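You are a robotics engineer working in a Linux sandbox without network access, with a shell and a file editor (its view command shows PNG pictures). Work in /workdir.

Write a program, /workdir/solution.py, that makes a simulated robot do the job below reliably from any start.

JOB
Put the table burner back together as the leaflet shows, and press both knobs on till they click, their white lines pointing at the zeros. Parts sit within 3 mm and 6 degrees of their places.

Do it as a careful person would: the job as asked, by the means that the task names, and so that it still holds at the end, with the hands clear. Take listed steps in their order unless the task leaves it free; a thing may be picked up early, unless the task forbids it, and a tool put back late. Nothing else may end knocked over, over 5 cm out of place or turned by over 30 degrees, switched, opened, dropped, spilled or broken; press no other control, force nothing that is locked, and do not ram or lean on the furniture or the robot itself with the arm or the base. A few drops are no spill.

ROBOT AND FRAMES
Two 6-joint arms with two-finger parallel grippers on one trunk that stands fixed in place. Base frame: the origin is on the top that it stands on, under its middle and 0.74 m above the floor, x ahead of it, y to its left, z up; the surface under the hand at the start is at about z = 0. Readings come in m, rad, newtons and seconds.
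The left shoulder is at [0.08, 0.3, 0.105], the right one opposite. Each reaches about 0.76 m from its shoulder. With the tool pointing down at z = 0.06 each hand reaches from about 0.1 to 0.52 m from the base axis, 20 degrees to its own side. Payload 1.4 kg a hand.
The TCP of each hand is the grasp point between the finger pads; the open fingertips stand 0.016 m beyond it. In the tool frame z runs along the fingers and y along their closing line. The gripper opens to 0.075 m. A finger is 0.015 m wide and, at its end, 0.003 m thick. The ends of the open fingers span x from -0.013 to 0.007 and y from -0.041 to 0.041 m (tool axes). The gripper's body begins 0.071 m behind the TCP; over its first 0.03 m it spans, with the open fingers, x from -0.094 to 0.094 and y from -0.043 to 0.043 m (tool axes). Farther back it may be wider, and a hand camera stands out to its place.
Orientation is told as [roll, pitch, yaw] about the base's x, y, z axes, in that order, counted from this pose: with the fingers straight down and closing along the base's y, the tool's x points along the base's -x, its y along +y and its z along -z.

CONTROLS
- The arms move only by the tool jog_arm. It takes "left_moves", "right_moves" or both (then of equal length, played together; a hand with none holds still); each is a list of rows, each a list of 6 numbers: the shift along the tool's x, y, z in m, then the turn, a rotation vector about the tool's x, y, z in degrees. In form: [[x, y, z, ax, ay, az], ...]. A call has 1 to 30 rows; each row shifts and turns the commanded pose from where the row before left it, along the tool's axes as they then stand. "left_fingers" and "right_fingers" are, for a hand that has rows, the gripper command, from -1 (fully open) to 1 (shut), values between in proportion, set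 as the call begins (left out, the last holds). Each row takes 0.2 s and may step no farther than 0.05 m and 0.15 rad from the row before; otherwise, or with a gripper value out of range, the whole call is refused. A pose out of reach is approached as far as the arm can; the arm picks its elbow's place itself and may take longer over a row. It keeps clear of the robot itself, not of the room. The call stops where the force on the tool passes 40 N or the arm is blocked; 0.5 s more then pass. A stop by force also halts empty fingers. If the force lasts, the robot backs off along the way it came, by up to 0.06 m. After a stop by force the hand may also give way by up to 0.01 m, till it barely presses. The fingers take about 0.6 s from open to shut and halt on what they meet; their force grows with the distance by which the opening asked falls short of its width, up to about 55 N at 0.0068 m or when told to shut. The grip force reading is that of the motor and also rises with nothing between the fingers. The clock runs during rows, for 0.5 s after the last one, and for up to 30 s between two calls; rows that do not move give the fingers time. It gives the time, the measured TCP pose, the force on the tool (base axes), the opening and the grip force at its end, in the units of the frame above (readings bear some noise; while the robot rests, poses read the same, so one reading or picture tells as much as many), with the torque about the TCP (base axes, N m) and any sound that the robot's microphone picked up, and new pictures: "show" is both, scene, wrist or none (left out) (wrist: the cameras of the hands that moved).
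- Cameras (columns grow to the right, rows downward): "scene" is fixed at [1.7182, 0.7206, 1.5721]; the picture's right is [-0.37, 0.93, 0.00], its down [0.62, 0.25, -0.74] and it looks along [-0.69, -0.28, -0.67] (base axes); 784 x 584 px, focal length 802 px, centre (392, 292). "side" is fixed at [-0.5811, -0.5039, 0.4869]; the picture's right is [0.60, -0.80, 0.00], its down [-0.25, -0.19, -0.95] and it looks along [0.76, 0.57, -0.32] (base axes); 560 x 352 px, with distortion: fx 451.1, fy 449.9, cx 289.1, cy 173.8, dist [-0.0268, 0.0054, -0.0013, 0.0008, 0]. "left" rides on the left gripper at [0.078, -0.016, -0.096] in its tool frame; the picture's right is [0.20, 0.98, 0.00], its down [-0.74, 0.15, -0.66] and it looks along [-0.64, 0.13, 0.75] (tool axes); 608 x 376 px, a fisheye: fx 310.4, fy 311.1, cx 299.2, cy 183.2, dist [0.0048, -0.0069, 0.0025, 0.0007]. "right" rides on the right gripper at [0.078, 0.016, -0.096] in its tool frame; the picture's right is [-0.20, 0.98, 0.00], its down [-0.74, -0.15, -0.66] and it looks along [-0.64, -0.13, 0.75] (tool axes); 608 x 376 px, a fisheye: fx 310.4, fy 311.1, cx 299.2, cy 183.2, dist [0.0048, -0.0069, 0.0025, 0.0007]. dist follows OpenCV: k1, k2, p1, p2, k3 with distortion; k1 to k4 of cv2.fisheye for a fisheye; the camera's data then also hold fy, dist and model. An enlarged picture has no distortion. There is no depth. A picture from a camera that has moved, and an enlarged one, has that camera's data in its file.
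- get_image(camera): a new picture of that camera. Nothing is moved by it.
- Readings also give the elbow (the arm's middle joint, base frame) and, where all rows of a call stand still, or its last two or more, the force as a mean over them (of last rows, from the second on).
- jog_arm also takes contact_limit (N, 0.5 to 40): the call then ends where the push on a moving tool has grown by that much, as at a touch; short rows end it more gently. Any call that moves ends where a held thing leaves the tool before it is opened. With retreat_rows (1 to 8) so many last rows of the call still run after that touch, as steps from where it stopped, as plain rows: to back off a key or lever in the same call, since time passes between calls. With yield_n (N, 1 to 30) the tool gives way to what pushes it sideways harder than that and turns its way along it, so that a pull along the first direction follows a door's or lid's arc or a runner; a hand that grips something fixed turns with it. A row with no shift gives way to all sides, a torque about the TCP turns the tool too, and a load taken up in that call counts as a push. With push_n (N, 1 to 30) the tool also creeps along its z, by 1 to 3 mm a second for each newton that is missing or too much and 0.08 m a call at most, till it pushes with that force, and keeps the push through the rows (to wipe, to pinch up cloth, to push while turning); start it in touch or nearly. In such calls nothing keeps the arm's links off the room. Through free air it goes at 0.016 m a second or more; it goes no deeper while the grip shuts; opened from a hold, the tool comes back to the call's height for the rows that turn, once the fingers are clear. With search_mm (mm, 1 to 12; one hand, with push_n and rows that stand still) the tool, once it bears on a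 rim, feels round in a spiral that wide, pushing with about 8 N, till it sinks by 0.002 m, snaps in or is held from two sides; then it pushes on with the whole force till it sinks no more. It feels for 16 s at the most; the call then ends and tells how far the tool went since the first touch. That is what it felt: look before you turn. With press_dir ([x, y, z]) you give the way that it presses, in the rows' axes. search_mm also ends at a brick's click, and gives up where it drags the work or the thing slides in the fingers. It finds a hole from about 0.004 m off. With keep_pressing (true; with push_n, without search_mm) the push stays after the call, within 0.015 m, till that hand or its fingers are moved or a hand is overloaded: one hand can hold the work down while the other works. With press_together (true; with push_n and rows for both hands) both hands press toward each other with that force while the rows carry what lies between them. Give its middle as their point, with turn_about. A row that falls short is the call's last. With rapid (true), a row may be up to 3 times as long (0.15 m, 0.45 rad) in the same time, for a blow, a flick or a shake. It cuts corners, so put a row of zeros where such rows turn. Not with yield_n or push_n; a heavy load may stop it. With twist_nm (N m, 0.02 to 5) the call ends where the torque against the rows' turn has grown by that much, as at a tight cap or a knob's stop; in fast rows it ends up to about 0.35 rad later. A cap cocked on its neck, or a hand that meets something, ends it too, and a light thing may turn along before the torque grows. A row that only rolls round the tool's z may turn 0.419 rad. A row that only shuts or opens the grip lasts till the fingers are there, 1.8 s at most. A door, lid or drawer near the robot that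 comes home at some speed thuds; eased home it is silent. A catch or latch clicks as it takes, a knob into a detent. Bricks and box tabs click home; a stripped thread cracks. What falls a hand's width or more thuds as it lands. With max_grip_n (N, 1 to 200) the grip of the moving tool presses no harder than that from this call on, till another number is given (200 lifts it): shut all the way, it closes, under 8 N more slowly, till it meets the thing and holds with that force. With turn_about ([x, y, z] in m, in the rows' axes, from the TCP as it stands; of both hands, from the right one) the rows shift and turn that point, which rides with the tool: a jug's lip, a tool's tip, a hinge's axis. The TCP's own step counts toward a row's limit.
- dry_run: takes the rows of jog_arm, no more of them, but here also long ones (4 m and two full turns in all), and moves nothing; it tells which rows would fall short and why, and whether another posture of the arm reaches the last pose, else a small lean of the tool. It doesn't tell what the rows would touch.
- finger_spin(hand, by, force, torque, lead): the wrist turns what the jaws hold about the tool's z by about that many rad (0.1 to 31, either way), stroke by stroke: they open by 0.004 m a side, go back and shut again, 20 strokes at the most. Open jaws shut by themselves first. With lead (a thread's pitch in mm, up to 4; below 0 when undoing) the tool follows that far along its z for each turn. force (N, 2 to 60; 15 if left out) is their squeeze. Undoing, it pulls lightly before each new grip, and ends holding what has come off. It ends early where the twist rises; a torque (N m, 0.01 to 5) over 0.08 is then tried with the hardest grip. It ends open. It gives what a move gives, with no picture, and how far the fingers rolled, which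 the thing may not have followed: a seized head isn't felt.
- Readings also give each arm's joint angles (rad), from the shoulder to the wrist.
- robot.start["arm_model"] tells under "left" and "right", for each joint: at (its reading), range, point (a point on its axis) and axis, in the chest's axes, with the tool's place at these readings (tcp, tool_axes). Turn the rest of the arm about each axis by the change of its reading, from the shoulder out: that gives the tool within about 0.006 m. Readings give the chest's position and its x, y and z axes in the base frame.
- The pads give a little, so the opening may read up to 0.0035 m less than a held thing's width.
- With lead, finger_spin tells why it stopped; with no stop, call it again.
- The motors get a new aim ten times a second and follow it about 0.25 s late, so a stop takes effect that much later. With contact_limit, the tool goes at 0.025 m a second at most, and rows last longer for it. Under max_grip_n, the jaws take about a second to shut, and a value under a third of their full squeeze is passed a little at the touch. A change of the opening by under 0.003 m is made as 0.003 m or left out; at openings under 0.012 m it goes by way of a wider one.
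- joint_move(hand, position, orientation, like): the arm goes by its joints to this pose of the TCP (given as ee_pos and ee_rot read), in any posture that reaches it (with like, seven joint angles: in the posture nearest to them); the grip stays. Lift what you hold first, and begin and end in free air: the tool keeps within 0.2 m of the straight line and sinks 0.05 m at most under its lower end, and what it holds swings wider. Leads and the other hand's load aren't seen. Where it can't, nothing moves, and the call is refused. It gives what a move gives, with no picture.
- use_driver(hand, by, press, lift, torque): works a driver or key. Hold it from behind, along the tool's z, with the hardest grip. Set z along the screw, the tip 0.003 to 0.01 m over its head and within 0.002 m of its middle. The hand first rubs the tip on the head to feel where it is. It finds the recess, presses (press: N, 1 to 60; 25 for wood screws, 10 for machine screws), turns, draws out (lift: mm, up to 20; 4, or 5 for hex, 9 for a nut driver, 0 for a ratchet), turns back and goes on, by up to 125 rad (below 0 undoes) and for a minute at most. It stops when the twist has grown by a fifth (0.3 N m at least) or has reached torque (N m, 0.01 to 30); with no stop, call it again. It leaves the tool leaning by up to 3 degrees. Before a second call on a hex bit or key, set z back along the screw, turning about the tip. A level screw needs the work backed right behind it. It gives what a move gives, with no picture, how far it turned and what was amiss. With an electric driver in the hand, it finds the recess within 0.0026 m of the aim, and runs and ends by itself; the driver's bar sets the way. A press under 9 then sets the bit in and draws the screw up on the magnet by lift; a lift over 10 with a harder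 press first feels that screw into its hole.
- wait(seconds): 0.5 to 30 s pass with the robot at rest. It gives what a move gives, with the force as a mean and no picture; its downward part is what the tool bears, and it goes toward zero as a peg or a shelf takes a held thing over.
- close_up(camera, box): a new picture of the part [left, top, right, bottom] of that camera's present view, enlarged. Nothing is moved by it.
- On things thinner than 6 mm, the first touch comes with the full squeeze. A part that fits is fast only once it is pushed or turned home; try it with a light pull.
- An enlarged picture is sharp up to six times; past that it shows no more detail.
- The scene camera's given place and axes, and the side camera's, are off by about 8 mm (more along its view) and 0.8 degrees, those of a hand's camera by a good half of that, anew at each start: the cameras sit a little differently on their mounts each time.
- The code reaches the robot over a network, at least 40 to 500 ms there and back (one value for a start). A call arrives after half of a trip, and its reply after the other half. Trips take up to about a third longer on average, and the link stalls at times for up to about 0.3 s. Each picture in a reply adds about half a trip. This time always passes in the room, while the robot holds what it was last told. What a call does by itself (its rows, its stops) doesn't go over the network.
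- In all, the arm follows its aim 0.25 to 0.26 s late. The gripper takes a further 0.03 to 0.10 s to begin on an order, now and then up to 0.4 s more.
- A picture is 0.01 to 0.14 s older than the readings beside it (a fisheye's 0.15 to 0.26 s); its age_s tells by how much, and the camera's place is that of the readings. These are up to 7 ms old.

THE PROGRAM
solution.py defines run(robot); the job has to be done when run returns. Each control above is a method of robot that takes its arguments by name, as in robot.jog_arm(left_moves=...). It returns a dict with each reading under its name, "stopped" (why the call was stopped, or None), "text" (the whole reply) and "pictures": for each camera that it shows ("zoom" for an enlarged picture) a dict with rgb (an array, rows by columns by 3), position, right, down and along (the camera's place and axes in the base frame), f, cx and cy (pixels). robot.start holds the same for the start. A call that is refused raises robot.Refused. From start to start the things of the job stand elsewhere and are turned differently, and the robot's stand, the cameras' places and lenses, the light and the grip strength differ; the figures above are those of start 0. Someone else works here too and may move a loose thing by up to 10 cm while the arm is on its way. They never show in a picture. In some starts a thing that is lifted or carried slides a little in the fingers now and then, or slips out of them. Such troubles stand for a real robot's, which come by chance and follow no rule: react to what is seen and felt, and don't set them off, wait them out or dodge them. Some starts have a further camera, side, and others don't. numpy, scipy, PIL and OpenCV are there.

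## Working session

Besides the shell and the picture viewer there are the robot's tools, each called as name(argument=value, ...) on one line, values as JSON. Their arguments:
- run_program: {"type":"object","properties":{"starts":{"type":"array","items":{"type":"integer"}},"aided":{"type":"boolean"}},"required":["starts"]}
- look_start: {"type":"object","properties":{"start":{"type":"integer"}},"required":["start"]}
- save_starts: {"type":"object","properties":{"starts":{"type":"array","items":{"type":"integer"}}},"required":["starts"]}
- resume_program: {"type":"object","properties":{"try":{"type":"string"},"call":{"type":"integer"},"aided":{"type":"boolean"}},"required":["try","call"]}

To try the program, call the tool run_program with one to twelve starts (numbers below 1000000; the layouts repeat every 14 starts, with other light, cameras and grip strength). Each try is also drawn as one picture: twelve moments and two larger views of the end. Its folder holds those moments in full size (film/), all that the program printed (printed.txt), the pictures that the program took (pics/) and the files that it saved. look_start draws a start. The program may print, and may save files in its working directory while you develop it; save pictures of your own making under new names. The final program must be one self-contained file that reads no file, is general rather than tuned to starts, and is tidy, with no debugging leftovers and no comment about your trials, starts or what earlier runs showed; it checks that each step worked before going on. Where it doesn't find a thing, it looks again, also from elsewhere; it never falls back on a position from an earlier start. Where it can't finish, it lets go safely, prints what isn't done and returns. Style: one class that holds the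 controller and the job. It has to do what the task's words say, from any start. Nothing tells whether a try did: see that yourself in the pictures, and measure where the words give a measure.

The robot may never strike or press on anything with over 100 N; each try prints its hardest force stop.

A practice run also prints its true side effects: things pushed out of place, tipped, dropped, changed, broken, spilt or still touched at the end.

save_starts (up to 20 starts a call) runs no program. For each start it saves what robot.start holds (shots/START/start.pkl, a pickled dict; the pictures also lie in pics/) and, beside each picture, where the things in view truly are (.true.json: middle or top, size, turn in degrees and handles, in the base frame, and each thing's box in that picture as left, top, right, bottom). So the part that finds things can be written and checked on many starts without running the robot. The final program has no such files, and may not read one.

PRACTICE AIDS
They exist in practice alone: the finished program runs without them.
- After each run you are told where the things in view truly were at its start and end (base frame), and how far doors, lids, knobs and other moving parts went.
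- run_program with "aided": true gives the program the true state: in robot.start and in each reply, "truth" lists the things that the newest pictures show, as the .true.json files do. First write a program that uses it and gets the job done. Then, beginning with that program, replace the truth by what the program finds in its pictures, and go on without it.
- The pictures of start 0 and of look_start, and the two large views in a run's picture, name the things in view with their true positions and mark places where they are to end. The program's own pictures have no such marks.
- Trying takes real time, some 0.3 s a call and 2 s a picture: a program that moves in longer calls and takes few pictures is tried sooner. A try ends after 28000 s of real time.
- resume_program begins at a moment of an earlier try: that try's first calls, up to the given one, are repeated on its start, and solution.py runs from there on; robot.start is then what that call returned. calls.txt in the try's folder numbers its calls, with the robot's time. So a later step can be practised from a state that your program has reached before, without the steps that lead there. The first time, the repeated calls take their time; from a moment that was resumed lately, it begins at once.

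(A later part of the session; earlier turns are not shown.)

View /workdir/runs/031_start157/film.png

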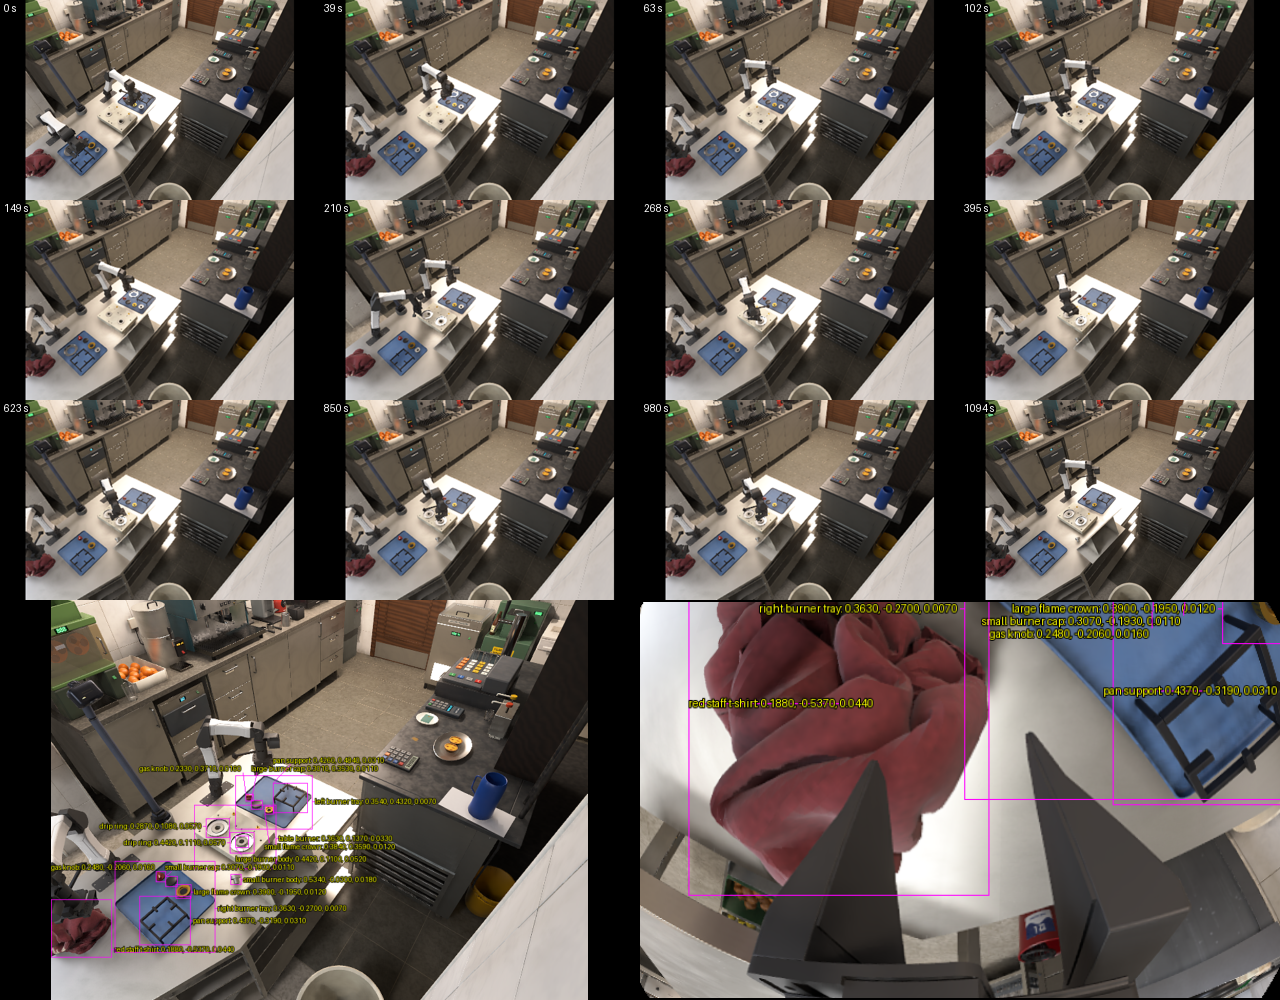

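```bash
cd /workdir && cat src/j_work.py src/i_plan.py
```

```text
    # ------------------------------------------------------------ working

    def approach(self, arm, tool, opening=None):
        """Travels to a pose, or as far over it as is clear of all that stands on the table."""
        outline = self.outline(arm, opening or self.opening(arm))
        self.travel(arm, self.raised(arm, stance_of(arm, tool), outline, 0.07), opening)

    def aim(self, move, view, spread):
        """Measures the part that is to be picked up, and corrects the move's grip by it."""
        part, kind, planned = move.part, move.part.kind, move.pick @ move.grip.hold
        seen = sight(view, kind, part.pose, spread, self.screens(view, part), any_way=True)
        if seen.score < GOOD_FIT:
            self.miss(part, "isn't where it was seen before")
        part.pose = levelled(seen.pose, 3.5 * DEG)
        tool = turned_like(kind, part.pose, planned) @ move.grip.pose
        cost = self.strain(move.arm, tool, self.hover(kind, move.grip)) + self.squeeze(move.arm, tool, move.grip, part)
        if cost == np.inf or np.linalg.norm(turn_vector(inverse(move.pick) @ tool)) > 15 * DEG:
            raise RuntimeError(f"the {kind.name} needs another grip")
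        move.pick = tool

    def shut(self, arm, grip):
        """Shuts the fingers, and tells whether they stop at the grip's width."""
        self.set_fingers(arm, 0)
        return abs(self.opening(arm) + 0.8 * MM - grip.width) < 3.5 * MM

    def pick_up(self, move):
        arm, grip, kind = move.arm, move.grip, move.part.kind
        hover = self.hover(kind, grip)
        self.approach(arm, drawn_back(move.pick, hover + 15 * MM), grip.opening)
        view = self.survey(arm)
        move.part = next((part for part in self.rivals(move.part) if part.kind is kind), None)
        if move.part is None:
            raise RuntimeError(f"another part was taken for the {kind.name}")
        self.aim(move, view, spread_of((6, 6, 3), (2, 2, 4)))
        self.settle(arm, drawn_back(move.pick, hover), 2 * MM)
        self.aim(move, self.look(arm, carry(move.part.pose, kind.hull)), spread_of(2.5, (2, 2, 3)))
        self.follow(arm, [drawn_back(move.pick, hover - 7 * MM)])
        if self.lower(arm, move.pick) > 3.5 * MM:
            self.follow(arm, [drawn_back(move.pick, hover)], 10 * MM)
            raise RuntimeError(f"the fingers didn't get down to the {kind.name}")
        if not self.shut(arm, grip):
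            self.set_fingers(arm, grip.opening)
            self.follow(arm, [drawn_back(move.pick, hover)], 10 * MM)
            raise RuntimeError(f"the fingers missed the {kind.name}")
        arm.load, arm.grip, arm.hold = move.part, grip, grip.hold
        self.loose = without(self.loose, move.part)

    def let_go(self, arm):
        """Opens the fingers a little and lifts them off the part, which then counts as loose."""
        part, tool = arm.load, self.tool(arm)
        part.pose, arm.load = levelled(tool @ arm.hold, 45 * DEG), None
        self.loose.append(part)
        self.set_fingers(arm, self.opening(arm) + 10 * MM)
        self.follow(arm, [drawn_back(tool, self.hover(part.kind, arm.grip))] * 2, 10 * MM)
        self.loosen(arm)
        return part

    def put_down(self, arm, tool):
        """Sets the held part on the ground where the planned grip would have it at this tool pose."""
        spot = tool @ arm.grip.hold
        self.approach(arm, shifted(tool, UP * 25 * MM))
        self.sight_load(self.look(arm, carry(self.tool(arm) @ arm.hold, arm.load.kind.hull)))
        tool = spot @ inverse(arm.hold)
        self.settle(arm, shifted(tool, UP * 18 * MM), 2 * MM)
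        self.lower(arm, shifted(tool, -UP * 5 * MM))
        self.let_go(arm)

    def put_aside(self, arm):
        """Sets the held part down near where it came from: upright, or else back as it lay."""
        part, among = arm.load, [Record(arm=arm, grip=arm.grip)]
        holds = [hold for spot in self.free_spots(part, part.pose[:3, 3])
                 for hold in self.holds(part, spot, among=among)] or self.holds(part, part.pose, among=among)
        if not holds:
            raise RuntimeError(f"there is no room to put the {part.kind.name} down")
        self.put_down(arm, min(holds, key=lambda hold: hold.cost + 10 * distance(hold.tool, part.pose)).tool)

    def hand_over(self, giver):
        """Passes an overturned part to the other hand, which takes it from its upper side."""
        taker, part = without(self.arms, giver)[0], giver.load
        meeting = self.meeting(giver, taker)
        self.travel(giver, meeting.give)
        self.go(taker, backed(meeting.take, 70 * MM), meeting.grip.opening)
        taken = self.take_over(taker, meeting.grip, part.kind, self.tool(giver) @ giver.hold)
        if taken:
            giver.load, taker.load, taker.grip, taker.hold = None, part, meeting.grip, meeting.grip.hold
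            part.pose = level_pose(taker.foot + (0.2, -0.1 * taker.side, 0))
        empty, grip, tool = (giver, giver.grip, meeting.give) if taken else (taker, meeting.grip, meeting.take)
        self.set_fingers(empty, grip.opening)
        self.follow(empty, [backed(self.tool(empty), 15 * MM), backed(tool, 70 * MM)], 10 * MM)
        self.park(empty)
        if not taken:
            self.mishaps.append(meeting.take)
            raise RuntimeError(f"the {taker.hand} hand didn't get the {part.kind.name} from the other")

    def take_over(self, arm, grip, kind, frame):
        """Closes in by sight on a part that is held out at about this pose, and tells whether it was gripped."""
        for length, spread in ((40 * MM, spread_of(7, 3)), (18 * MM, spread_of(3, 2)), (0, spread_of(2, 2))):
            view = self.look(arm, carry(frame, kind.hull))
            fit = fit_shape(view, kind.shape, inverse(view.camera) @ frame, spread)
            if fit.score < GOOD_FIT:
                return False
            frame = turned_like(kind, view.camera @ fit.pose, self.tool(arm) @ grip.hold)
            self.settle(arm, backed(frame @ grip.pose, length), 1 * MM)
        return self.shut(arm, grip)

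    def seating_tool(self, arm, seat, height):
        """The tool pose that has the held part this high over its seat."""
        seated = turned_like(arm.load.kind, self.burner() @ seat, self.tool(arm) @ arm.hold)
        return shifted(seated, UP * height) @ inverse(arm.hold)

    def misfit(self, kind, seat, frame):
        """The twist from a seat to a part at this pose."""
        return pose_twist(inverse(turned_like(kind, self.burner() @ seat, frame)) @ frame)

    def measure(self, arm, seat):
        """Looks at the held part and the burner, and gives the twist from the seat to the part."""
        kind = arm.load.kind
        view = self.look_at_seat(arm, kind, seat)
        if not self.sight_load(view):
            raise RuntimeError(f"the {kind.name} can't be made out in the hand")
        if not (self.sight_burner(view) or self.sight_burner(self.look(arm))):
            raise RuntimeError("the burner can't be made out")
        return self.misfit(kind, seat, self.tool(arm) @ arm.hold)

    def press(self, arm, force, **options):
        """Presses straight down and eases off again, and tells whether something clicked."""
        down = (-self.tool(arm)[2, :3]).tolist()
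        self.jog(arm, np.zeros((10, 6)), push_n=force, press_dir=down, **options)
        heard = str(self.reading.get("heard"))
        self.jog(arm, np.zeros((8, 6)), push_n=2, press_dir=down)
        self.loosen(arm)
        return "snap" in heard or "click" in heard

    def insert(self, arm, seat):
        """Lines the held part up and sinks it into its seat, and tells whether it went in."""
        kind = arm.load.kind
        for _ in range(3):
            self.settle(arm, self.seating_tool(arm, seat, kind.depth + 5 * MM))
            if np.all(np.abs(self.measure(arm, seat)) < spread_of((1.2, 1.2, 99), 2)):
                break
        self.follow(arm, [self.seating_tool(arm, seat, kind.depth + 1.5 * MM)])
        self.lower(arm, self.seating_tool(arm, seat, kind.depth - 2.5 * MM))
        if kind is KNOB:
            clicked = self.press(arm, 20) or self.press(arm, 30) or self.press(arm, 30, search_mm=5)
            return clicked or self.measure(arm, seat)[2] < 1.5 * MM
        self.lower(arm, self.seating_tool(arm, seat, -2 * MM))
        entered = min(kind.depth - 2 * MM, 5 * MM)
        if self.measure(arm, seat)[2] < entered:
            return True
        self.press(arm, 8, search_mm=4)
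        return self.measure(arm, seat)[2] < entered

    def put_in(self, move):
        arm, seat, kind = move.arm, move.seat, move.part.kind
        self.approach(arm, shifted(move.place, UP * (kind.depth + 20 * MM)))
        self.measure(arm, seat)
        if not any(self.insert(arm, seat) for _ in range(2)):
            raise RuntimeError(f"the {kind.name} didn't go home")
        part = self.let_go(arm)
        part.seat, self.loose = seat, without(self.loose, part)
        self.fitted.append(part)
        if not self.sits_right(arm, part):
            self.unchecked.append(part)
        if not self.due():
            self.unchecked += self.uppermost()

    def sits_right(self, arm, part):
        """Whether a hand's camera shows a fitted part in its seat."""
        view = self.look_at_seat(arm, part.kind, part.seat)
        if not (self.sight_burner(view) or self.sight_burner(self.look(arm))):
            return False
        seated = turned_like(part.kind, self.burner() @ part.seat, part.pose)
        seen = sight(self.locate(view), part.kind, seated, spread_of(2, 3), self.screens(view, part), any_way=True)
        misfit = self.misfit(part.kind, part.seat, seen.pose)
        return seen.score > GOOD_FIT and np.all(np.abs(misfit) < spread_of(2.8, (2.5, 2.5, 5)))

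    def review(self, part):
        """Looks at a fitted part from several sides; if it isn't in its seat, it has to be fitted again."""
        right = any(self.sits_right(arm, part) for arm in self.overlooks(part.pose))
        self.unchecked = without(self.unchecked, part)
        if not right:
            self.miss(part, "doesn't sit right")

    def carry_out(self, move):
        """Makes a move, and remembers the pose at which it goes wrong, if it does."""
        attempted = move.pick
        try:
            self.pick_up(move)
            if move.place is None:
                return self.hand_over(move.arm)
            attempted = move.place
            return self.put_down(move.arm, move.place) if move.seat is None else self.put_in(move)
        except RuntimeError:
            self.mishaps.append(attempted)
            raise

    def due(self):
        """The kinds of the parts still to be fitted, in their order."""
        return [kind for kind in KINDS for _ in self.free_seats(kind)]

    def step(self):
        """Does the one thing that is needed next."""
        for arm in self.arms:
            if not arm.calibrated:
                return self.calibrate(arm)
            if arm.load:
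                return self.put_aside(arm)
        if self.unchecked:
            return self.review(self.unchecked[0])
        return self.carry_out(self.plan(self.due()[0]))

    def attempt(self, action, *arguments):
        try:
            action(*arguments)
        except (RuntimeError, ValueError, self.robot.Refused) as setback:
            print(f"Setback: {setback}.")

    def withdraw(self, arm):
        """Lets a part that is still held down onto what is under it, and takes the hand clear of the work."""
        if arm.load:
            self.lower(arm, shifted(self.tool(arm), -UP * (self.tool(arm) @ arm.hold)[2, 3]))
            self.let_go(arm)
        self.park(arm)

    def work(self):
        most, stalled = 0, 0
        try:
            while (self.due() or self.unchecked) and stalled < PATIENCE:
                self.attempt(self.step)
                most, stalled = (len(self.fitted), 0) if len(self.fitted) > most else (most, stalled + 1)
        finally:
            for arm in self.arms:
                if arm.load:
                    self.attempt(self.put_aside, arm)
                self.attempt(self.withdraw, arm)
            undone = [f"{kind.name} not fitted" for kind in self.due()]
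            undone += [f"{part.kind.name} not checked" for part in self.unchecked]
            print("Not done: " + ", ".join(undone) + "." if undone else "The burner is put together.")


def run(robot):
    BurnerJob(robot).work()

    # ------------------------------------------------------------ planning

    @staticmethod
    def hover(kind, grip):
        """How far over its grip a hand is clear of the part."""
        return kind.height - grip.tip + 12 * MM

    def strain(self, arm, tool, hover):
        """The cost of reaching a pose from above; it is higher near poses at which something went wrong."""
        spare = self.spare(arm, drawn_back(tool, hover))
        if spare > 0:
            spare = min(spare, self.spare(arm, tool))
        if spare <= 0:
            return np.inf
        likeness = sum(np.exp(-(((tool - other) / [0.7, 0.7, 0.7, 25 * MM]) ** 2).sum()) for other in self.mishaps)
        return 0.1 / spare + 2 * likeness * (1 + likeness)

    def squeeze(self, arm, tool, grip, part, in_seat=False):
        """The cost of having the open hand close to other things; seats leave room for the fingertips."""
        points = hand_points(arm, grip.opening)
        ends, points = points[:, 2], carry(tool, points)
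        gap = min((self.gap(points, part) + 10 * MM * in_seat * (ends > 5 * MM)).min(),
                  (points[:, 2] - TRAY_FLOOR + 12 * MM * (ends > -10 * MM)).min())
        if gap < 2 * MM:
            return np.inf
        rims = [max(2 * MM, clearance(TRAY, tray, points).min()) for tray in self.trays]
        return sum((5 * MM / each) ** 2 for each in [gap] + rims)

    def holds(self, part, frame, in_seat=False, among=None):
        """For each hand and grip, or those of the given holds, the best tool pose for a part at this pose."""
        result = []
        pairs = product(self.arms, part.kind.grips) if among is None else [(hold.arm, hold.grip) for hold in among]
        for arm, grip in pairs:
            tools = [frame @ spin @ grip.pose for spin in part.kind.turns if grip.firm or not in_seat]
            strains = [self.strain(arm, tool, self.hover(part.kind, grip)) + grip.cost / 2 for tool in tools]
            best = Record(arm=arm, grip=grip, tool=None, cost=np.inf)
            for index in np.argsort(strains):
                if strains[index] < best.cost:
                    cost = strains[index] + self.squeeze(arm, tools[index], grip, part, in_seat)
                    if cost < best.cost:
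                        best.tool, best.cost = tools[index], cost
            if best.cost < np.inf:
                result.append(best)
        return sorted(result, key=lambda hold: hold.cost)

    @staticmethod
    def cheapest(part, picks, places, seat=None):
        """The move by the hand and grip that do best at both ends; its cost is infinite if there is none."""
        moves = [Record(part=part, seat=seat, arm=pick.arm, grip=pick.grip, pick=pick.tool, place=place.tool,
                        cost=pick.cost + place.cost)
                 for pick, place in product(picks, places) if pick.arm is place.arm and pick.grip is place.grip]
        return min(moves, key=lambda move: move.cost, default=Record(cost=np.inf))

    def free_spots(self, part, near, suits=lambda spot: True):
        """Some poses, as near a point as may be, at which a part stands on bare ground and clear of all else."""
        feet = [arm.foot for arm in self.arms] + [np.zeros(3)]
        heights = find_bare_ground(self.surveys, self.trays, feet)
        kind, places = part.kind, GROUND[::3, ::3].reshape(-1, 3)
        yaws = [0] if kind.round else yaw_of(part.pose) + np.arange(0, kind.period - DEG, 30 * DEG)
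        taken, spots = [], []
        for place in places[np.argsort(np.linalg.norm(places - near, axis=1))[:3000]]:
            if len(taken) == 7 or any(np.linalg.norm(place - other) < 40 * MM for other in taken):
                continue
            found = []
            for yaw in yaws:
                hull = carry(level_pose(place, yaw), kind.hull)
                height = sample(heights, ground_cells(hull[hull[:, 2] < 15 * MM])).max()
                if (np.isfinite(height) and self.gap(hull + UP * height, part).min() > 12 * MM
                        and np.linalg.norm(hull[:, None] - feet, axis=-1).min() > 0.095 + kind.radius / 3
                        and suits(level_pose(place, yaw))):
                    found.append(level_pose(place + UP * height, yaw))
            taken, spots = taken + [place] * bool(found), spots + found
        return spots

    @staticmethod
    def crowding(part, kind, frame):
        """How near a part, once it is lifted a little, comes to one of a kind at a pose."""
        top = part.kind.hull * [1, 1, 0] + UP * (part.kind.height + 3 * MM)
        return clearance(kind.shape, frame, carry(part.pose, top)).min()

    def free_seats(self, kind):
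        return without(kind.seats, *(part.seat for part in self.fitted))

    def plan(self, kind):
        """The next move for a kind of part: to a free seat, part of the way there, or of what stands in the way."""
        seats = self.free_seats(kind)
        parts = self.stock(kind, len(seats))
        picks = [self.holds(part, part.pose) for part in parts]
        places = [self.holds(parts[0], self.burner() @ seat, in_seat=True) for seat in seats]
        costs = np.array([[min(self.cheapest(None, pick, place).cost, 6) for place in places] for pick in picks])
        order = min(permutations(range(len(seats))), key=lambda order: costs[range(len(seats)), order].sum())
        index = np.argmin(costs[range(len(seats)), order] - [200 * part.pose[2, 3].round(2) for part in parts])
        part, pick, place = parts[index], picks[index], places[order[index]]
        moves = [self.cheapest(part, pick, place, seats[order[index]])]
        if moves[0].cost > 6:
            moves += self.relays(part, pick, place) + self.turnings(part)
        for other in without(self.loose, part):
            room = self.crowding(part, other.kind, other.pose)
            if room < 1 * MM:
                moves = self.clearings(other, part) or moves
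                break
            if room < 40 * MM and min(move.cost for move in moves) > 12:
                moves += self.clearings(other, part)
        move = min(moves, key=lambda move: move.cost)
        if move.cost == np.inf:
            self.miss(part, "can't be taken to its place")
        return move

    def relays(self, part, picks, places):
        """Moves that put a part down again, to be taken on by the other hand or in another grip."""
        between = (self.arms[0].foot + self.arms[1].foot) / 2 + (0.08, 0, 0)
        moves = []
        for spot in self.free_spots(part, between) + self.free_spots(part, part.pose[:3, 3])[:12]:
            moves.append(self.cheapest(part, picks, self.holds(part, spot, among=picks[:8])))
            if moves[-1].cost < np.inf:
                moves[-1].cost += self.cheapest(part, self.holds(part, spot, among=places[:8]), places).cost + 1
        return moves

    def clearings(self, part, wanted):
        """Moves that take a part out of the way of the wanted one."""
        picks, room = self.holds(part, part.pose), self.crowding(wanted, part.kind, part.pose) + 25 * MM
        spots = self.free_spots(part, part.pose[:3, 3], lambda spot: self.crowding(wanted, part.kind, spot) > room)
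        moves = [self.cheapest(part, picks, self.holds(part, spot, among=picks[:8])) for spot in spots]
        moves = [move for move in moves if move.cost < np.inf]
        for move in moves:
            spot = move.place @ move.grip.hold
            move.cost += 10 + 5 * distance(spot, part.pose) + sum(
                self.crowding(other, part.kind, spot) < 15 * MM for other in without(self.loose, part))
        return moves

    def turnings(self, part):
        """Moves that pick up an overturned part, for the other hand to take it the right way round."""
        among = [Record(arm=arm, grip=grip) for arm in self.arms for grip in part.kind.low_grips]
        return [Record(part=part, arm=hold.arm, grip=hold.grip, pick=hold.tool, place=None,
                       cost=8 + hold.cost + 20 * (1 + hold.tool[2, 2]))
                for hold in self.holds(part, part.pose, among=among)]

    def meeting(self, giver, taker):
        """The poses of both hands, tip to tip between the arms, at which one best takes the other's part."""
        def swept(arm, grip):
            return np.vstack([hand_points(arm, grip.width), hand_points(arm, grip.opening)])

        kind, hand, takes = giver.load.kind, KDTree(swept(giver, giver.grip)), []
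        for grip, spin in product([grip for grip in kind.grips if grip.firm], kind.turns):
            offset = giver.hold @ spin @ grip.pose
            room = hand.query(carry(offset, swept(taker, grip)))[0].min()
            if tilt_of(offset) > 88 * DEG and room > 3 * MM:
                cost = grip.cost / 4 + offset[2, 2] + (12 * MM / room) ** 2
                takes.append(Record(grip=grip, offset=offset, cost=cost))
        middle, best = (giver.foot + taker.foot) / 2, Record(cost=np.inf)
        for take in sorted(takes, key=lambda take: take.cost)[:12]:
            axes = Rotation.align_vectors([(0, giver.side, 0)], [take.offset[:3, 2] - UP])[0].as_matrix()
            for ahead, angle in product((0.12, 0.2, 0.28), range(0, 360, 15)):
                give = pose(middle + (ahead, 0, 0.23), turn([0, angle * DEG, 0]) @ axes)
                cost = take.cost + sum(self.strain(arm, backed(tool, length), 0) for length in (0, 70 * MM)
                                       for arm, tool in ((giver, give), (taker, give @ take.offset)))
                if cost < best.cost:
                    best = Record(give=give, take=give @ take.offset, grip=take.grip, cost=cost)
        if best.cost == np.inf:
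            raise RuntimeError("the hands can't meet")
        return best
```

```bash
cd /workdir && cat src/h_sense.py
```

```text
    # ------------------------------------------------------------ seeing

    def burner(self, state=None):
        x, y, yaw = (self.state if state is None else state)[:3]
        return level_pose((x, y, 0), yaw)

    def assembly(self, ignored=None):
        """The burner's shape, with the solids of the parts fitted so far."""
        pieces = [(BURNER, np.zeros(3))] + [(part.kind.shape, part.seat[:3, 3])
                                            for part in self.fitted if part is not ignored]
        return Record(**{
            **vars(BURNER), "extent": BURNER.extent + UP * 35 * MM,
            "tubes": np.vstack([solid.tubes + [x, y, 0, 0, z, z] for solid, (x, y, z) in pieces]),
            "boxes": np.vstack([solid.boxes + np.r_[place, place] for solid, place in pieces])})

    def things(self, ignored=None):
        """Shapes and poses of everything known to stand on the table."""
        burner = [(self.assembly(ignored), self.burner())] if self.state[:2].any() else []
        return [(POLE, np.eye(4)), *burner,
                *[(part.kind.shape, part.pose) for part in self.loose if part is not ignored]]

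    def screens(self, view, ignored=None):
        return [(solid, inverse(view.camera) @ frame) for solid, frame in self.things(ignored)]

    def uppermost(self):
        """The part fitted last on each socket."""
        return list({tuple(part.seat[:2, 3]): part for part in self.fitted if part.kind is not KNOB}.values())

    def loosen(self, arm):
        """Forgets the play of an arm whose posture or load changes."""
        self.state[arm.play] = self.doubt[arm.play] = self.doubt[:, arm.play] = 0
        self.doubt[arm.play, arm.play] = PLAY ** 2

    def look(self, arm, points=None):
        """A picture from a hand's camera, enlarged around the points if they leave room for that."""
        half = np.inf
        if points is not None:
            pixels = project(arm.lens, carry(inverse(self.tool(arm) @ arm.mount_error @ arm.mount), points))
            middle, half = (pixels.min(0) + pixels.max(0)) / 2, max(120, np.ptp(pixels, axis=0).max() / 2 + 25)
        if half < 200 and inside(arm.lens, middle, 20):
            box = np.r_[np.maximum(middle - half, 0), np.minimum(middle + half, arm.lens.rgb.shape[1::-1])]
            picture = self.robot.close_up(camera=arm.hand, box=box.astype(int).tolist())["pictures"]["zoom"]
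        else:
            picture = self.robot.get_image(camera=arm.hand)["pictures"][arm.hand]
        view = make_view(picture)
        view.arm, view.opening, view.joints = arm, self.opening(arm), joints_of(arm, self.read_tool(arm))
        view.mount = pose(arm.mount[:3, 3], (inverse(self.read_tool(arm)) @ view.read)[:3, :3])
        return self.locate(view)

    def locate(self, view):
        """Gives a view its camera's pose and the mask of the hand, by what is known now."""
        view.tool = inverse(view.arm.mount_error @ view.mount)
        view.camera = true_tool(view.arm, self.state[view.arm.errors], view.joints) @ inverse(view.tool)
        view.mask = hand_mask(view, view.tool, view.opening)
        return view

    def sight_burner(self, view):
        """Refines the filter by a picture, and tells whether the burner was seen in it."""
        def predicted(state):
            return inverse(true_tool(arm, state[arm.errors], view.joints)) @ self.burner(state)

        def slopes_at(state):
            back = inverse(predicted(state))
            return np.transpose([pose_twist(predicted(state + 1e-6 * unit) @ back) / 1e-6
                                 for unit in np.eye(len(state))])

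        arm, model = view.arm, self.assembly()
        screens = [(arm.load.kind.shape, view.tool @ arm.hold)] if arm.load else []
        self.doubt[arm.play, arm.play] += (PLAY / 2) ** 2
        self.doubt[:3, :3] += np.diag([0.2 * MM, 0.2 * MM, 0.05 * DEG]) ** 2
        slopes = slopes_at(self.state)
        spread = np.minimum(1.5 * np.sqrt(np.diag(slopes @ self.doubt @ slopes.T)), spread_of(10, 3))
        fit = fit_shape(view, model, view.tool @ predicted(self.state), spread, view.tool, screens)
        if fit.score < GOOD_FIT or fit.count < 40:
            found = find_burner(view, model, screens)
            if found.score < GOOD_FIND:
                return False
            fit = fit_shape(view, model, found.pose, spread_of(2, 1), view.tool, screens)
            seen = view.camera @ fit.pose
            if np.any(np.abs(pose_twist(inverse(self.burner()) @ seen)) > 3 * spread):
                self.state[:3] = *seen[:2, 3], yaw_of(seen)
                self.doubt[:3, :3] += np.eye(3)
        state, info = self.state, fit.info / 4
        for _ in range(3):
            slopes = slopes_at(state)
            miss = pose_twist(inverse(view.tool) @ fit.pose @ inverse(predicted(state)))
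            gain = self.doubt @ slopes.T @ np.linalg.solve(info @ slopes @ self.doubt @ slopes.T + np.eye(6), info)
            state = self.state + gain @ (miss + slopes @ (state - self.state))
        doubt = self.doubt - gain @ slopes @ self.doubt
        self.state, self.doubt = state, (doubt + doubt.T) / 2
        self.locate(view)
        return True

    def seek_burner(self, arm):
        """The first view that shows the burner, and its rough pose."""
        for (radius, lean), azimuth in product(((0.2, 0), (0.32, 12)), (-45, -20, -70)):
            self.travel(arm, stance_pose(arm, azimuth * DEG * arm.side, radius, 0.155, lean * DEG), SLIT)
            view = self.look(arm)
            found = find_burner(view, BURNER)
            if found.score > GOOD_FIND:
                return view, view.camera @ found.pose
        raise RuntimeError("the burner wasn't found")

    def calibrate(self, arm):
        """Learns from views of the burner and of the fingers where an arm truly is."""
        view, seen = self.seek_burner(arm)
        if not self.state[:2].any():
            self.state[:3] = *seen[:2, 3], yaw_of(seen)
        middle = np.clip(seen[:3, 3], arm.foot + (0.24, -0.34, 0.125), arm.foot + (0.32, 0.34, 0.125))
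        azimuth = stance_of(arm, pose(middle))[0]
        views, twists = [view], []
        for lean, roll in ((0, 0), (8, 75), (24, 0), (8, -75)):
            place = pose(middle - heading(azimuth + roll * DEG) * (0.07 + lean / 600))
            stance = np.r_[stance_of(arm, place)[:3], lean * DEG, 0, roll * DEG]
            self.travel(arm, self.raised(arm, stance, self.outline(arm, 0.06), 0.105), 0.06)
            views.append(self.look(arm))
            zoom = self.look(arm, carry(self.tool(arm), finger_corners(0.06)[:, :5].reshape(-1, 3)))
            fit = fit_fingers(zoom, zoom.tool, zoom.opening)
            if fit.score > 0.55:
                twists.append(pose_twist(inverse(zoom.mount @ fit.pose)))
        if not twists:
            raise RuntimeError(f"the {arm.hand} camera doesn't make out its fingers")
        arm.mount_error = twist_pose(np.median(twists, axis=0))
        count = 0
        for view in views:
            self.loosen(arm)
            count += self.sight_burner(self.locate(view))
        if count < 3:
            raise RuntimeError(f"the {arm.hand} camera doesn't make out the burner")
        for view in views:
            self.keep(view)
        for stance in SURVEYS:
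            self.survey(self.take_stance(arm, *stance))
        self.trays, arm.calibrated = find_trays(self.surveys), True

    def keep(self, view):
        """Keeps a view for mapping the ground, with the cells of the ground that it shows."""
        points = carry(inverse(view.camera), GROUND)
        view.ground = np.linalg.norm(points, axis=-1) < 0.5
        view.ground[view.ground] = in_sight(view, points[view.ground], self.screens(view)[:2])
        self.surveys.append(view)

    def survey(self, arm):
        """Updates the loose parts by a picture; a part counts as sure once it has been seen from two places."""
        view = self.look(arm)
        self.keep(view)
        standing = [part for part in self.loose if tilt_of(part.pose) < 1 * DEG]
        for found in sorted(find_parts(view, self.screens(view)[:2], standing), key=lambda part: part.merit):
            found.pose, found.eye = levelled(found.pose, 45 * DEG), view.camera
            rivals = self.rivals(found)
            twins = [part for part in rivals if part.kind is found.kind]
            found.sure = any(part.sure or (distance(part.eye, found.eye) > 50 * MM
                                           and distance(part.pose, found.pose) < 15 * MM) for part in twins)
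            if not without(rivals, *standing) and all(part.merit < found.merit for part in without(rivals, *twins)):
                self.note(found)
        return view

    def rivals(self, part):
        """The loose parts that can't be there if this one is; there is room under a pan support."""
        return [other for other in self.loose if distance(other.pose, part.pose) < 35 * MM
                and (other.kind is SUPPORT) == (part.kind is SUPPORT)]

    def nearer_arm(self, frame):
        return min(self.arms, key=lambda arm: distance(frame, pose(arm.foot)))

    def note(self, part):
        """Enters a part within reach as loose; the leaflet has to stand behind the burner and every sure part."""
        if distance(part.pose, pose(self.nearer_arm(part.pose).foot)) > 0.62:
            return
        self.loose = without(self.loose, *self.rivals(part)) + [part]
        if part.sure:
            points = np.vstack([carry(part.pose, part.kind.hull), carry(self.burner(), BURNER.points)])
            self.back = max(self.back, points[:, 0].max())

    def miss(self, part, reason):
        """Gives up what is known of a part, so that it will be looked for."""
        self.loose, self.fitted = without(self.loose, part), without(self.fitted, part)
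        self.missing.append(part)
        raise RuntimeError(f"the {part.kind.name} {reason}")

    def take_stance(self, arm, azimuth, radius, lean, roll):
        self.travel(arm, stance_pose(arm, azimuth * DEG * arm.side, radius, 0.16 + lean * MM, lean * DEG,
                                     roll=roll * DEG * arm.side), SLIT)
        return arm

    def overlooks(self, frame):
        """Takes the nearer hand to one view of a place after the other."""
        arm = self.nearer_arm(frame)
        azimuth, radius = stance_of(arm, pose(frame[:3, 3], TOOL_DOWN))[:2]
        for roll in (0, 70, -70):
            stance = (azimuth, np.interp(radius, (0.23, 0.36, 0.6), (0.21, 0.34, 0.45)), 0.15, 0, 0, roll * DEG)
            self.travel(arm, self.raised(arm, stance, self.outline(arm, FULL_OPENING), 0.135), FULL_OPENING)
            yield arm

    def outlooks(self, kind, lost):
        """Takes the hands to one view after the other, first of where a part of this kind was glimpsed or lost."""
        for stances, arm in product((SURVEYS, SWEEPS) if lost else (SWEEPS, SURVEYS), self.arms):
            for stance in stances:
                for part in [part for part in self.loose if part.kind is kind and not part.sure] + lost:
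                    with suppress(RuntimeError):
                        yield from self.overlooks(part.pose)
                    self.loose = without(self.loose, part)
                lost = []
                with suppress(RuntimeError):
                    yield self.take_stance(arm, *stance)

    def stock(self, kind, count):
        """That many loose parts of a kind, searched for if they aren't known."""
        def known():
            return sorted((part for part in self.loose if part.kind is kind and part.sure),
                          key=lambda part: -part.merit)

        lost = [part for part in self.missing if part.kind is kind][-1:]
        outlooks, views = self.outlooks(kind, lost), []
        while len(known()) < count:
            arm = next(outlooks, None)
            if arm is None:
                self.missing.insert(0, Record(kind=kind, pose=self.burner()))
                raise RuntimeError(f"a {kind.name} wasn't found")
            views.append(self.survey(arm))
            if lost and len(known()) < count:
                self.seek_strayed(kind, views[-3:])
        return known()[:count]

    def seek_strayed(self, kind, views):
        """Notes a part that lies askew or among other things, if the last view and another agree on it.

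        It has to rest on the ground or on a thing, well before the leaflet and apart from its known twin.
        """
        def possible(frame):
            hull = carry(frame, kind.hull)
            low = hull[:, 2].min()
            return (-15 * MM < low < 0.11 and hull[:, 0].max() < self.back + 55 * MM
                    and (low < 18 * MM or any(clearance(*thing, hull).min() < 10 * MM for thing in things))
                    and all(distance(frame, part.pose) > 20 * MM for part in known))

        things, known = self.things(), [part for part in self.loose + self.fitted if part.kind is kind]
        views[-1].strayed = find_strayed(views[-1], kind, self.screens(views[-1]), possible)
        agreed = []
        for view, other in permutations(views, 2):
            for part in view.strayed:
                again = sight(other, kind, part.pose, spread_of(3, 3), self.screens(other))
                if min(part.score, again.score) > GOOD_FIT and distance(part.pose, again.pose) < 10 * MM:
                    agreed.append(Record(kind=kind, pose=part.pose, merit=part.merit + again.merit, sure=True))
        if agreed:
            self.note(max(agreed, key=lambda part: part.merit))

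    def look_at_seat(self, arm, kind, seat):
        """A picture of a seat, of the burner around it and of what the hand holds."""
        around = carry(self.burner() @ seat, [(50 * MM * a, 50 * MM * b, 0) for a in SIGNS for b in SIGNS])
        around[:, 2] = BURNER_TOP
        part = self.tool(arm) @ arm.hold if arm.load else self.burner() @ seat
        return self.look(arm, np.vstack([around, carry(part, kind.hull)]))

    def sight_load(self, view):
        """Measures how a hand holds its part, and tells whether the part was seen."""
        arm, kind = view.arm, view.arm.load.kind
        fits = [fit_shape(view, kind.shape, view.tool @ arm.hold, spread, view.tool, draws=draws)
                for spread, draws in ((spread_of(2, 2.5), 600), (spread_of(5, 9), 3000))]
        fit = fits[int(fits[1].score > fits[0].score + 0.05)]
        if fit.score > GOOD_FIT and right_way_round(view, kind, fit.pose):
            arm.hold = inverse(view.tool) @ fit.pose
            return True
        if self.opening(arm) < 0.2 * MM:
            self.lose(arm)
        return False
```

```bash
cd /workdir && cat src/g_move.py src/f_arm.py
```

```text
# ---------------------------------------------------------------- the job

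FULL_OPENING = 75 * MM
SLIT = 14 * MM
SAG = 5 * MM
# Least scores for a thing that is found anywhere in a picture, and for one that is fitted near a guess.
GOOD_FIND = 0.5
GOOD_FIT = 0.47
POLE = shape(cylinder(55, 0, 150), cylinder(35, 150, 600))
PATIENCE = 16
# Stances to look from: azimuth toward the arm's own side, radius, lean and roll. The surveys cover
# the table between the arms and the trays, the sweeps what is left.
SURVEYS = [(-70, 0.21, 0, 0), (-5, 0.28, 4, 40), (25, 0.26, 0, 0), (15, 0.28, 4, -40), (15, 0.24, 0, -75)]
SWEEPS = [(-70, 0.2, 0, 45), (-60, 0.3, 8, -75), (-40, 0.3, 8, -75), (30, 0.3, 8, 75), (70, 0.2, 0, 45),
          (80, 0.3, 8, 75)]


class BurnerJob:
    """Puts the table burner together with both arms, guided by the cameras on the hands.

    A Kalman filter holds the burner's place and the errors of both arms, and every picture of the
    burner refines it. Tool poses are meant as true poses unless they are called read.
    """

    def __init__(self, robot):
        self.robot, self.reading = robot, robot.start
        self.arms = [make_arm(robot.start, hand) for hand in ("left", "right")]
        self.doubt = np.diag(np.r_[1, 1, 3, ARM_DOUBT, ARM_DOUBT] ** 2)
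        self.state = np.zeros(len(self.doubt))
        for arm, errors in zip(self.arms, np.arange(3, len(self.state)).reshape(2, -1)):
            arm.errors, arm.play = errors, errors[-6:]
            arm.lens = make_view(robot.start["pictures"][arm.hand])
            arm.mount, arm.mount_error = inverse(self.read_tool(arm)) @ arm.lens.read, np.eye(4)
            arm.load, arm.grip, arm.hold = None, None, None
            arm.calibrated, arm.parked = False, False
        self.loose, self.fitted, self.unchecked, self.missing = [], [], [], []
        self.surveys, self.trays, self.mishaps = [], [], []
        self.back = max(self.read_tool(arm)[0, 3] for arm in self.arms) + 0.06

    # ------------------------------------------------------------ moving

    def read_tool(self, arm):
        axes = Rotation.from_euler("xyz", self.reading[f"{arm.hand}_ee_rot"]).as_matrix()
        return pose(self.reading[f"{arm.hand}_ee_pos"], axes @ TOOL_DOWN)

    def tool(self, arm):
        return true_tool(arm, self.state[arm.errors], joints_of(arm, self.read_tool(arm)))

    def opening(self, arm):
        return self.reading[f"{arm.hand}_opening"]

    def spare(self, arm, tool):
        return ease(arm, joint_readings(arm, self.state[arm.errors], tool))

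    def jog(self, arm, rows, opening=None, **options):
        """Runs rows, and tells whether they ran to their end."""
        if opening is not None:
            options[f"{arm.hand}_fingers"] = float(np.clip(1 - 2 * opening / FULL_OPENING, -1, 1))
        self.reading = self.robot.jog_arm(**{f"{arm.hand}_moves": np.array(rows).tolist()}, **options)
        if arm.load and "left the tool" in self.reading["text"]:
            self.lose(arm)
        return not self.reading["stopped"] and "out of reach" not in self.reading["text"]

    def lose(self, arm):
        """Notes where a part fell, and that it may have knocked what is fitted."""
        part, arm.load = arm.load, None
        part.pose = self.tool(arm) @ arm.hold
        self.unchecked = [other for other in self.uppermost() if distance(other.pose, part.pose) < 0.2]
        self.miss(part, f"slipped out of the {arm.hand} hand")

    def set_fingers(self, arm, opening):
        self.jog(arm, np.zeros((2, 6)), opening)

    def follow(self, arm, path, stride=30 * MM, **options):
        """Takes the tool through a list of poses, and tells whether it got to the end."""
        stations = [self.read_tool(arm)]
        for tool in path:
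            here = stations[-1]
            twist = pose_twist(inverse(here) @ tool_of(arm, joint_readings(arm, self.state[arm.errors], tool)))
            count = 1 + int(max(np.linalg.norm(twist[:3]) / stride, np.linalg.norm(twist[3:]) / 0.14))
            stations += [here @ twist_pose(twist * (k + 1) / count) for k in range(count)]
        rows = [pose_twist(inverse(a) @ b) / [1, 1, 1, DEG, DEG, DEG] for a, b in zip(stations, stations[1:])]
        return all(self.jog(arm, rows[k:k + 30], **options) for k in range(0, len(rows), 30))

    def settle(self, arm, tool, within=0.7 * MM):
        """Brings the tool to rest at a pose in free air nearby."""
        for _ in range(3):
            if not self.follow(arm, [tool, tool], 15 * MM) or distance(self.tool(arm), tool) < within:
                break

    def lower(self, arm, tool):
        """Sinks gently to a pose, and gives the height that is left where something bears the tool."""
        for _ in range(4):
            before = self.tool(arm)[2, 3]
            if self.follow(arm, [tool], 5 * MM, contact_limit=9) or before - self.tool(arm)[2, 3] < 1 * MM:
                break
        return self.tool(arm)[2, 3] - tool[2, 3]

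    def outline(self, arm, opening):
        """Points on the hand and on what it holds, in the tool frame."""
        held = carry(arm.hold, arm.load.kind.hull) if arm.load else np.zeros((0, 3))
        return np.vstack([hand_points(arm, opening), held])

    def gap(self, points, ignored=None):
        """How far each point is from the things about, and from the leaflet that leans back behind them."""
        leaflet = self.back + 15 * MM + 0.4 * points[:, 2] - points[:, 0]
        return np.min([leaflet] + [clearance(solid, frame, points) for solid, frame in self.things(ignored)], axis=0)

    def raised(self, arm, stance, outline, level):
        """The pose nearest a stance that the arm can take with the whole outline above a level, or None."""
        for lean in sorted(range(-15, 40, 3), key=abs):
            tool = stance_pose(arm, *stance[:3], stance[3] + lean * DEG, *stance[4:])
            tool = shifted(tool, UP * max(0, level - carry(tool, outline)[:, 2].min()))
            if self.spare(arm, tool) > 0:
                return tool
        return None

    def crossings(self, arm, goal, outline):
        """Ways over the work to a pose, ever higher ones; each dips where the arm can't keep its level."""
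        def highest(stance, level):
            tool = self.raised(arm, stance, outline, level)
            return highest(stance, level - 15 * MM) if tool is None and level > 0.09 else tool

        first, last = stance_of(arm, self.tool(arm)), stance_of(arm, goal)
        shares = np.linspace(0, 1, 3 + int(max(np.abs(last - first) / [0.07, 0.025, 0.025, 0.1, 0.1, 0.12])))
        detours = ((0, 0), (0, 0.8), (0.25, 0.8))
        for level, early, detour in product(np.arange(0.08, 0.15, 0.015), (0, 0.3, -0.3), detours):
            stances = first + shares[:, None] * (last - first)
            stances[:, :2] += np.outer(np.sin(np.pi * shares), detour) * ((0, 0.27) - stances[:, :2])
            stances[:, 5] += early * np.sin(np.pi * shares) * (last[5] - first[5])
            tools = [highest(stance, level) for stance in stances]
            if all(tool is not None for tool in tools):
                yield tools

    def route(self, arm, goal, outline):
        """The lowest clear way to a pose, or else the least tight one: the poses up, across and down."""
        def climb(low, high):
            top, bottom = (carry(tool, outline)[:, 2].min() for tool in (high, low))
            tools = [self.raised(arm, stance_of(arm, low), outline, z) for z in np.arange(top, bottom + MM, -12 * MM)]
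            return [tool for tool in tools[::-1] if tool is not None]

        best, least = None, np.inf
        for tools in self.crossings(arm, goal, outline):
            swept = zoom([carry(tool, outline) - UP * SAG for tool in tools], (3, 1, 1), order=1, mode="nearest")
            gaps = self.gap(swept.reshape(-1, 3)).reshape(len(swept), -1).min(1)
            risk = (np.maximum(15 * MM - gaps, 0) ** 2).sum()
            if risk < least and gaps.min() > 0:
                best, least = tools, risk
            if least == 0:
                break
        if best is None:
            raise RuntimeError(f"the {arm.hand} hand has no clear way")
        return Record(up=climb(self.tool(arm), best[0]), across=best[1:], down=climb(goal, best[-1])[::-1] + [goal])

    def travel(self, arm, goal, opening=None):
        """Takes the tool over the work to a pose, after the other hand has made way."""
        if goal is None:
            raise RuntimeError(f"the {arm.hand} hand doesn't reach")
        for other in without(self.arms, arm):
            self.park(other)
        self.go(arm, goal, opening)

    def go(self, arm, goal, opening=None):
        arm.parked = False
        self.loosen(arm)
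        for _ in range(3):
            way = self.route(arm, goal, self.outline(arm, max(self.opening(arm), opening or 0)))
            if (self.follow(arm, way.up) and self.follow(arm, way.across, opening=opening)
                    and self.follow(arm, way.down + [goal])) or distance(self.tool(arm), goal) < 5 * MM:
                return
            self.unbend(arm)
        raise RuntimeError(f"the {arm.hand} hand was held up on its way")

    def unbend(self, arm):
        """Turns the tool a little where it is, if that takes a joint off the end of its range."""
        if self.spare(arm, self.tool(arm)) <= 0:
            stances = stance_of(arm, self.tool(arm)) + 7 * DEG * np.vstack([np.eye(6)[3:], -np.eye(6)[3:]])
            tools = [stance_pose(arm, *stance) for stance in stances]
            self.follow(arm, [max(tools, key=lambda tool: self.spare(arm, tool))])

    def park(self, arm):
        if not arm.parked:
            self.go(arm, stance_pose(arm, 40 * DEG * arm.side, 0.23, 0.155))
            arm.parked = True


# ---------------------------------------------------------------- arm kinematics

JOINTS = [0, 1, 3, 4, 5, 6]
# Standard errors of what an arm's readings don't tell: each joint's offset and give, the twist of
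# the arm's foot, the lasting twist of its tool and the play that changes with posture and load.
PLAY = spread_of(0.8, 0.2)
ARM_DOUBT = np.r_[np.array([1, 1, 1, 2.5, 2.5, 1.5]) * DEG, [0.005] * 6,
                  spread_of(6, 0.6), spread_of(1.2, 0.5), PLAY]


def make_arm(start, hand):
    model, chest = start["arm_model"][hand], pose(start["chest position"], np.transpose(start["chest axes"]))
    points = carry(chest, np.array(model["point"])[JOINTS])
    axes = np.array(model["axis"])[JOINTS] @ chest[:3, :3].T
    axes /= np.linalg.norm(axes, axis=1, keepdims=True)
    home = chest @ pose(model["tcp"], Rotation.from_matrix(np.transpose(model["tool_axes"])).as_matrix())
    wrist = points[5] + axes[5] * ((points[4] - points[5]) @ axes[5])
    arm = Record(hand=hand, side=np.sign(points[0, 1]), points=points, axes=axes, home=home,
                 at=np.array(model["at"])[JOINTS], limits=np.array(model["range"])[JOINTS],
                 foot=points[0] * [1, 1, 0], wrist=carry(inverse(home), wrist),
                 shoulder=np.linalg.norm((points[1] - points[0])[:2]),
                 links=np.linalg.norm(np.diff([*points[1:4], wrist], axis=0), axis=1))
    arm.home_angles, ways = link_angles(arm, home)
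    arm.signs = np.sign((ways * axes).sum(1))
    return arm


def link_angles(arm, tool):
    """The angles between the links that put the tool at a pose, and the axes they are counted about."""
    wrist, pointing = carry(tool, arm.wrist) - arm.foot, tool[:3, 2]
    azimuth = np.arctan2(wrist[1], wrist[0])
    out, side = heading(azimuth), heading(azimuth + np.pi / 2)
    lean = np.arctan2(pointing @ out, -pointing[2])
    fifth = out * np.cos(lean) + UP * np.sin(lean)
    upper, fore, last = arm.links
    ahead = wrist @ out - last * np.sin(lean) - arm.shoulder
    above = wrist[2] + last * np.cos(lean) - arm.points[1, 2]
    span, slope = np.hypot(ahead, above), np.arctan2(ahead, above)
    first = slope - np.arccos(np.clip((upper ** 2 + span ** 2 - fore ** 2) / (2 * upper * span), -1, 1))
    second = slope + np.arccos(np.clip((fore ** 2 + span ** 2 - upper ** 2) / (2 * fore * span), -1, 1))
    roll = np.arctan2(fifth @ tool[:3, 1], -fifth @ tool[:3, 0])
    angles = [azimuth, first, second - first, -lean - second, np.arcsin(pointing @ side), roll]
    return np.array(angles), np.array([UP, side, side, side, fifth, pointing])


def joints_of(arm, tool):
    return arm.at + arm.signs * (link_angles(arm, tool)[0] - arm.home_angles)


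def tool_of(arm, joints):
    result = arm.home
    for point, axis, angle in zip(arm.points[::-1], arm.axes[::-1], (joints - arm.at)[::-1]):
        axes = turn(axis * angle)
        result = pose(point - axes @ point, axes) @ result
    return result


def true_tool(arm, errors, joints):
    """Where the tool truly is at these joint readings."""
    bent = joints + errors[:6] + errors[6:12] * (joints - arm.at)
    return twist_pose(errors[12:18]) @ tool_of(arm, bent) @ twist_pose(errors[18:24] + errors[24:])


def joint_readings(arm, errors, tool):
    """The joint readings at which the tool truly has this pose."""
    foot, tip = twist_pose(errors[12:18]), twist_pose(errors[18:24] + errors[24:])
    bent = joints_of(arm, inverse(foot) @ tool @ inverse(tip))
    return arm.at + (bent - errors[:6] - arm.at) / (1 + errors[6:12])


def stance_pose(arm, azimuth, radius, height, lean=0.0, aside=0.0, roll=0.0):
    """A tool pose given about the arm's foot; lean tips the fingers outward."""
    axes = turn(UP * azimuth) @ turn([0, -lean, 0]) @ turn([aside, 0, 0]) @ turn(UP * roll) @ TOOL_DOWN
    return pose(arm.foot + heading(azimuth) * radius + UP * height, axes)


def stance_of(arm, tool):
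    x, y, z = tool[:3, 3] - arm.foot
    azimuth = np.arctan2(y, x)
    pitch, aside, roll = Rotation.from_matrix(turn(-UP * azimuth) @ tool[:3, :3] @ TOOL_DOWN).as_euler("YXZ")
    return np.array([azimuth, np.hypot(x, y), z, -pitch, aside, roll])


def ease(arm, joints):
    """Roughly how many radians a posture has to spare; below zero the arm can't take it.

    The hand counts as balls (camera, palm, fingertips and the ends of the fingers' rail) that have to
    clear the arm's own upper arm and flared foot, and the other arm.
    """
    azimuth, pitch, bend = (arm.home_angles + arm.signs * (joints - arm.at))[:3]
    room = min(np.minimum(joints - arm.limits[:, 0], arm.limits[:, 1] - joints).min() - 0.02,
               0.5 * (bend - 0.3), 85 * DEG + azimuth * arm.side)
    if room <= 0:
        return room
    balls = MM * np.array([(77, -18 * arm.side, -131, 70), (-21, 0, -64, 99), (0, 30, -5, 53), (0, -30, -5, 53),
                           (-90, 40, -80, 70), (-90, -40, -80, 70)])
    middles = carry(tool_of(arm, joints), balls[:, :3]) - arm.foot
    x, y, z = middles.T
    upper = heading(azimuth) * np.sin(pitch) + UP * np.cos(pitch)
    offsets = middles - heading(azimuth) * arm.shoulder - UP * arm.points[1, 2]
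    gaps = [np.linalg.norm(offsets - np.outer(np.maximum(offsets @ upper, 0), upper), axis=1),
            np.linalg.norm(np.maximum([np.abs(x), np.abs(y) - 0.086 + 0.6 * z, z - 0.1], 0), axis=0),
            np.hypot(x, y + 2 * arm.foot[1]) - 45 * MM]
    return min(room, 8 * (gaps - balls[:, 3]).min())


def hand_points(arm, opening):
    """Points on the hand's surface and on the circle that the wrist sweeps, in the tool frame."""
    fingers = zoom(finger_corners(opening)[:, :, [0, 1, 2, 3, 4, 0]], (1, 19 / 7, 16 / 6, 1), order=1)
    palm = [(x, y, -56) for x in range(-90, 11, 10) for y in range(-50, 51, 10)]
    motors = [(-80, y, z) for y in (-25, 25) for z in (-100, -140)]
    wrist = [(-40, 0, -170) + 78 * heading(angle * DEG) for angle in range(0, 360, 30)]
    housing = (95, -20 * arm.side, -115) + 28 * np.vstack([np.eye(3), -np.eye(3), [[0.6, 0, 0.8]]])
    return np.vstack([fingers.reshape(-1, 3), np.vstack([palm, motors, wrist, housing]) * MM])


def drawn_back(tool, length):
    """A tool pose moved as nearly upward as the fingers can slide past what lies between them."""
    way = UP - tool[2, 1] * tool[:3, 1]
    return shifted(tool, way / np.linalg.norm(way) * length)


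def backed(tool, length):
    """A tool pose moved back along its fingers."""
    return tool @ pose((0, 0, -length))
```

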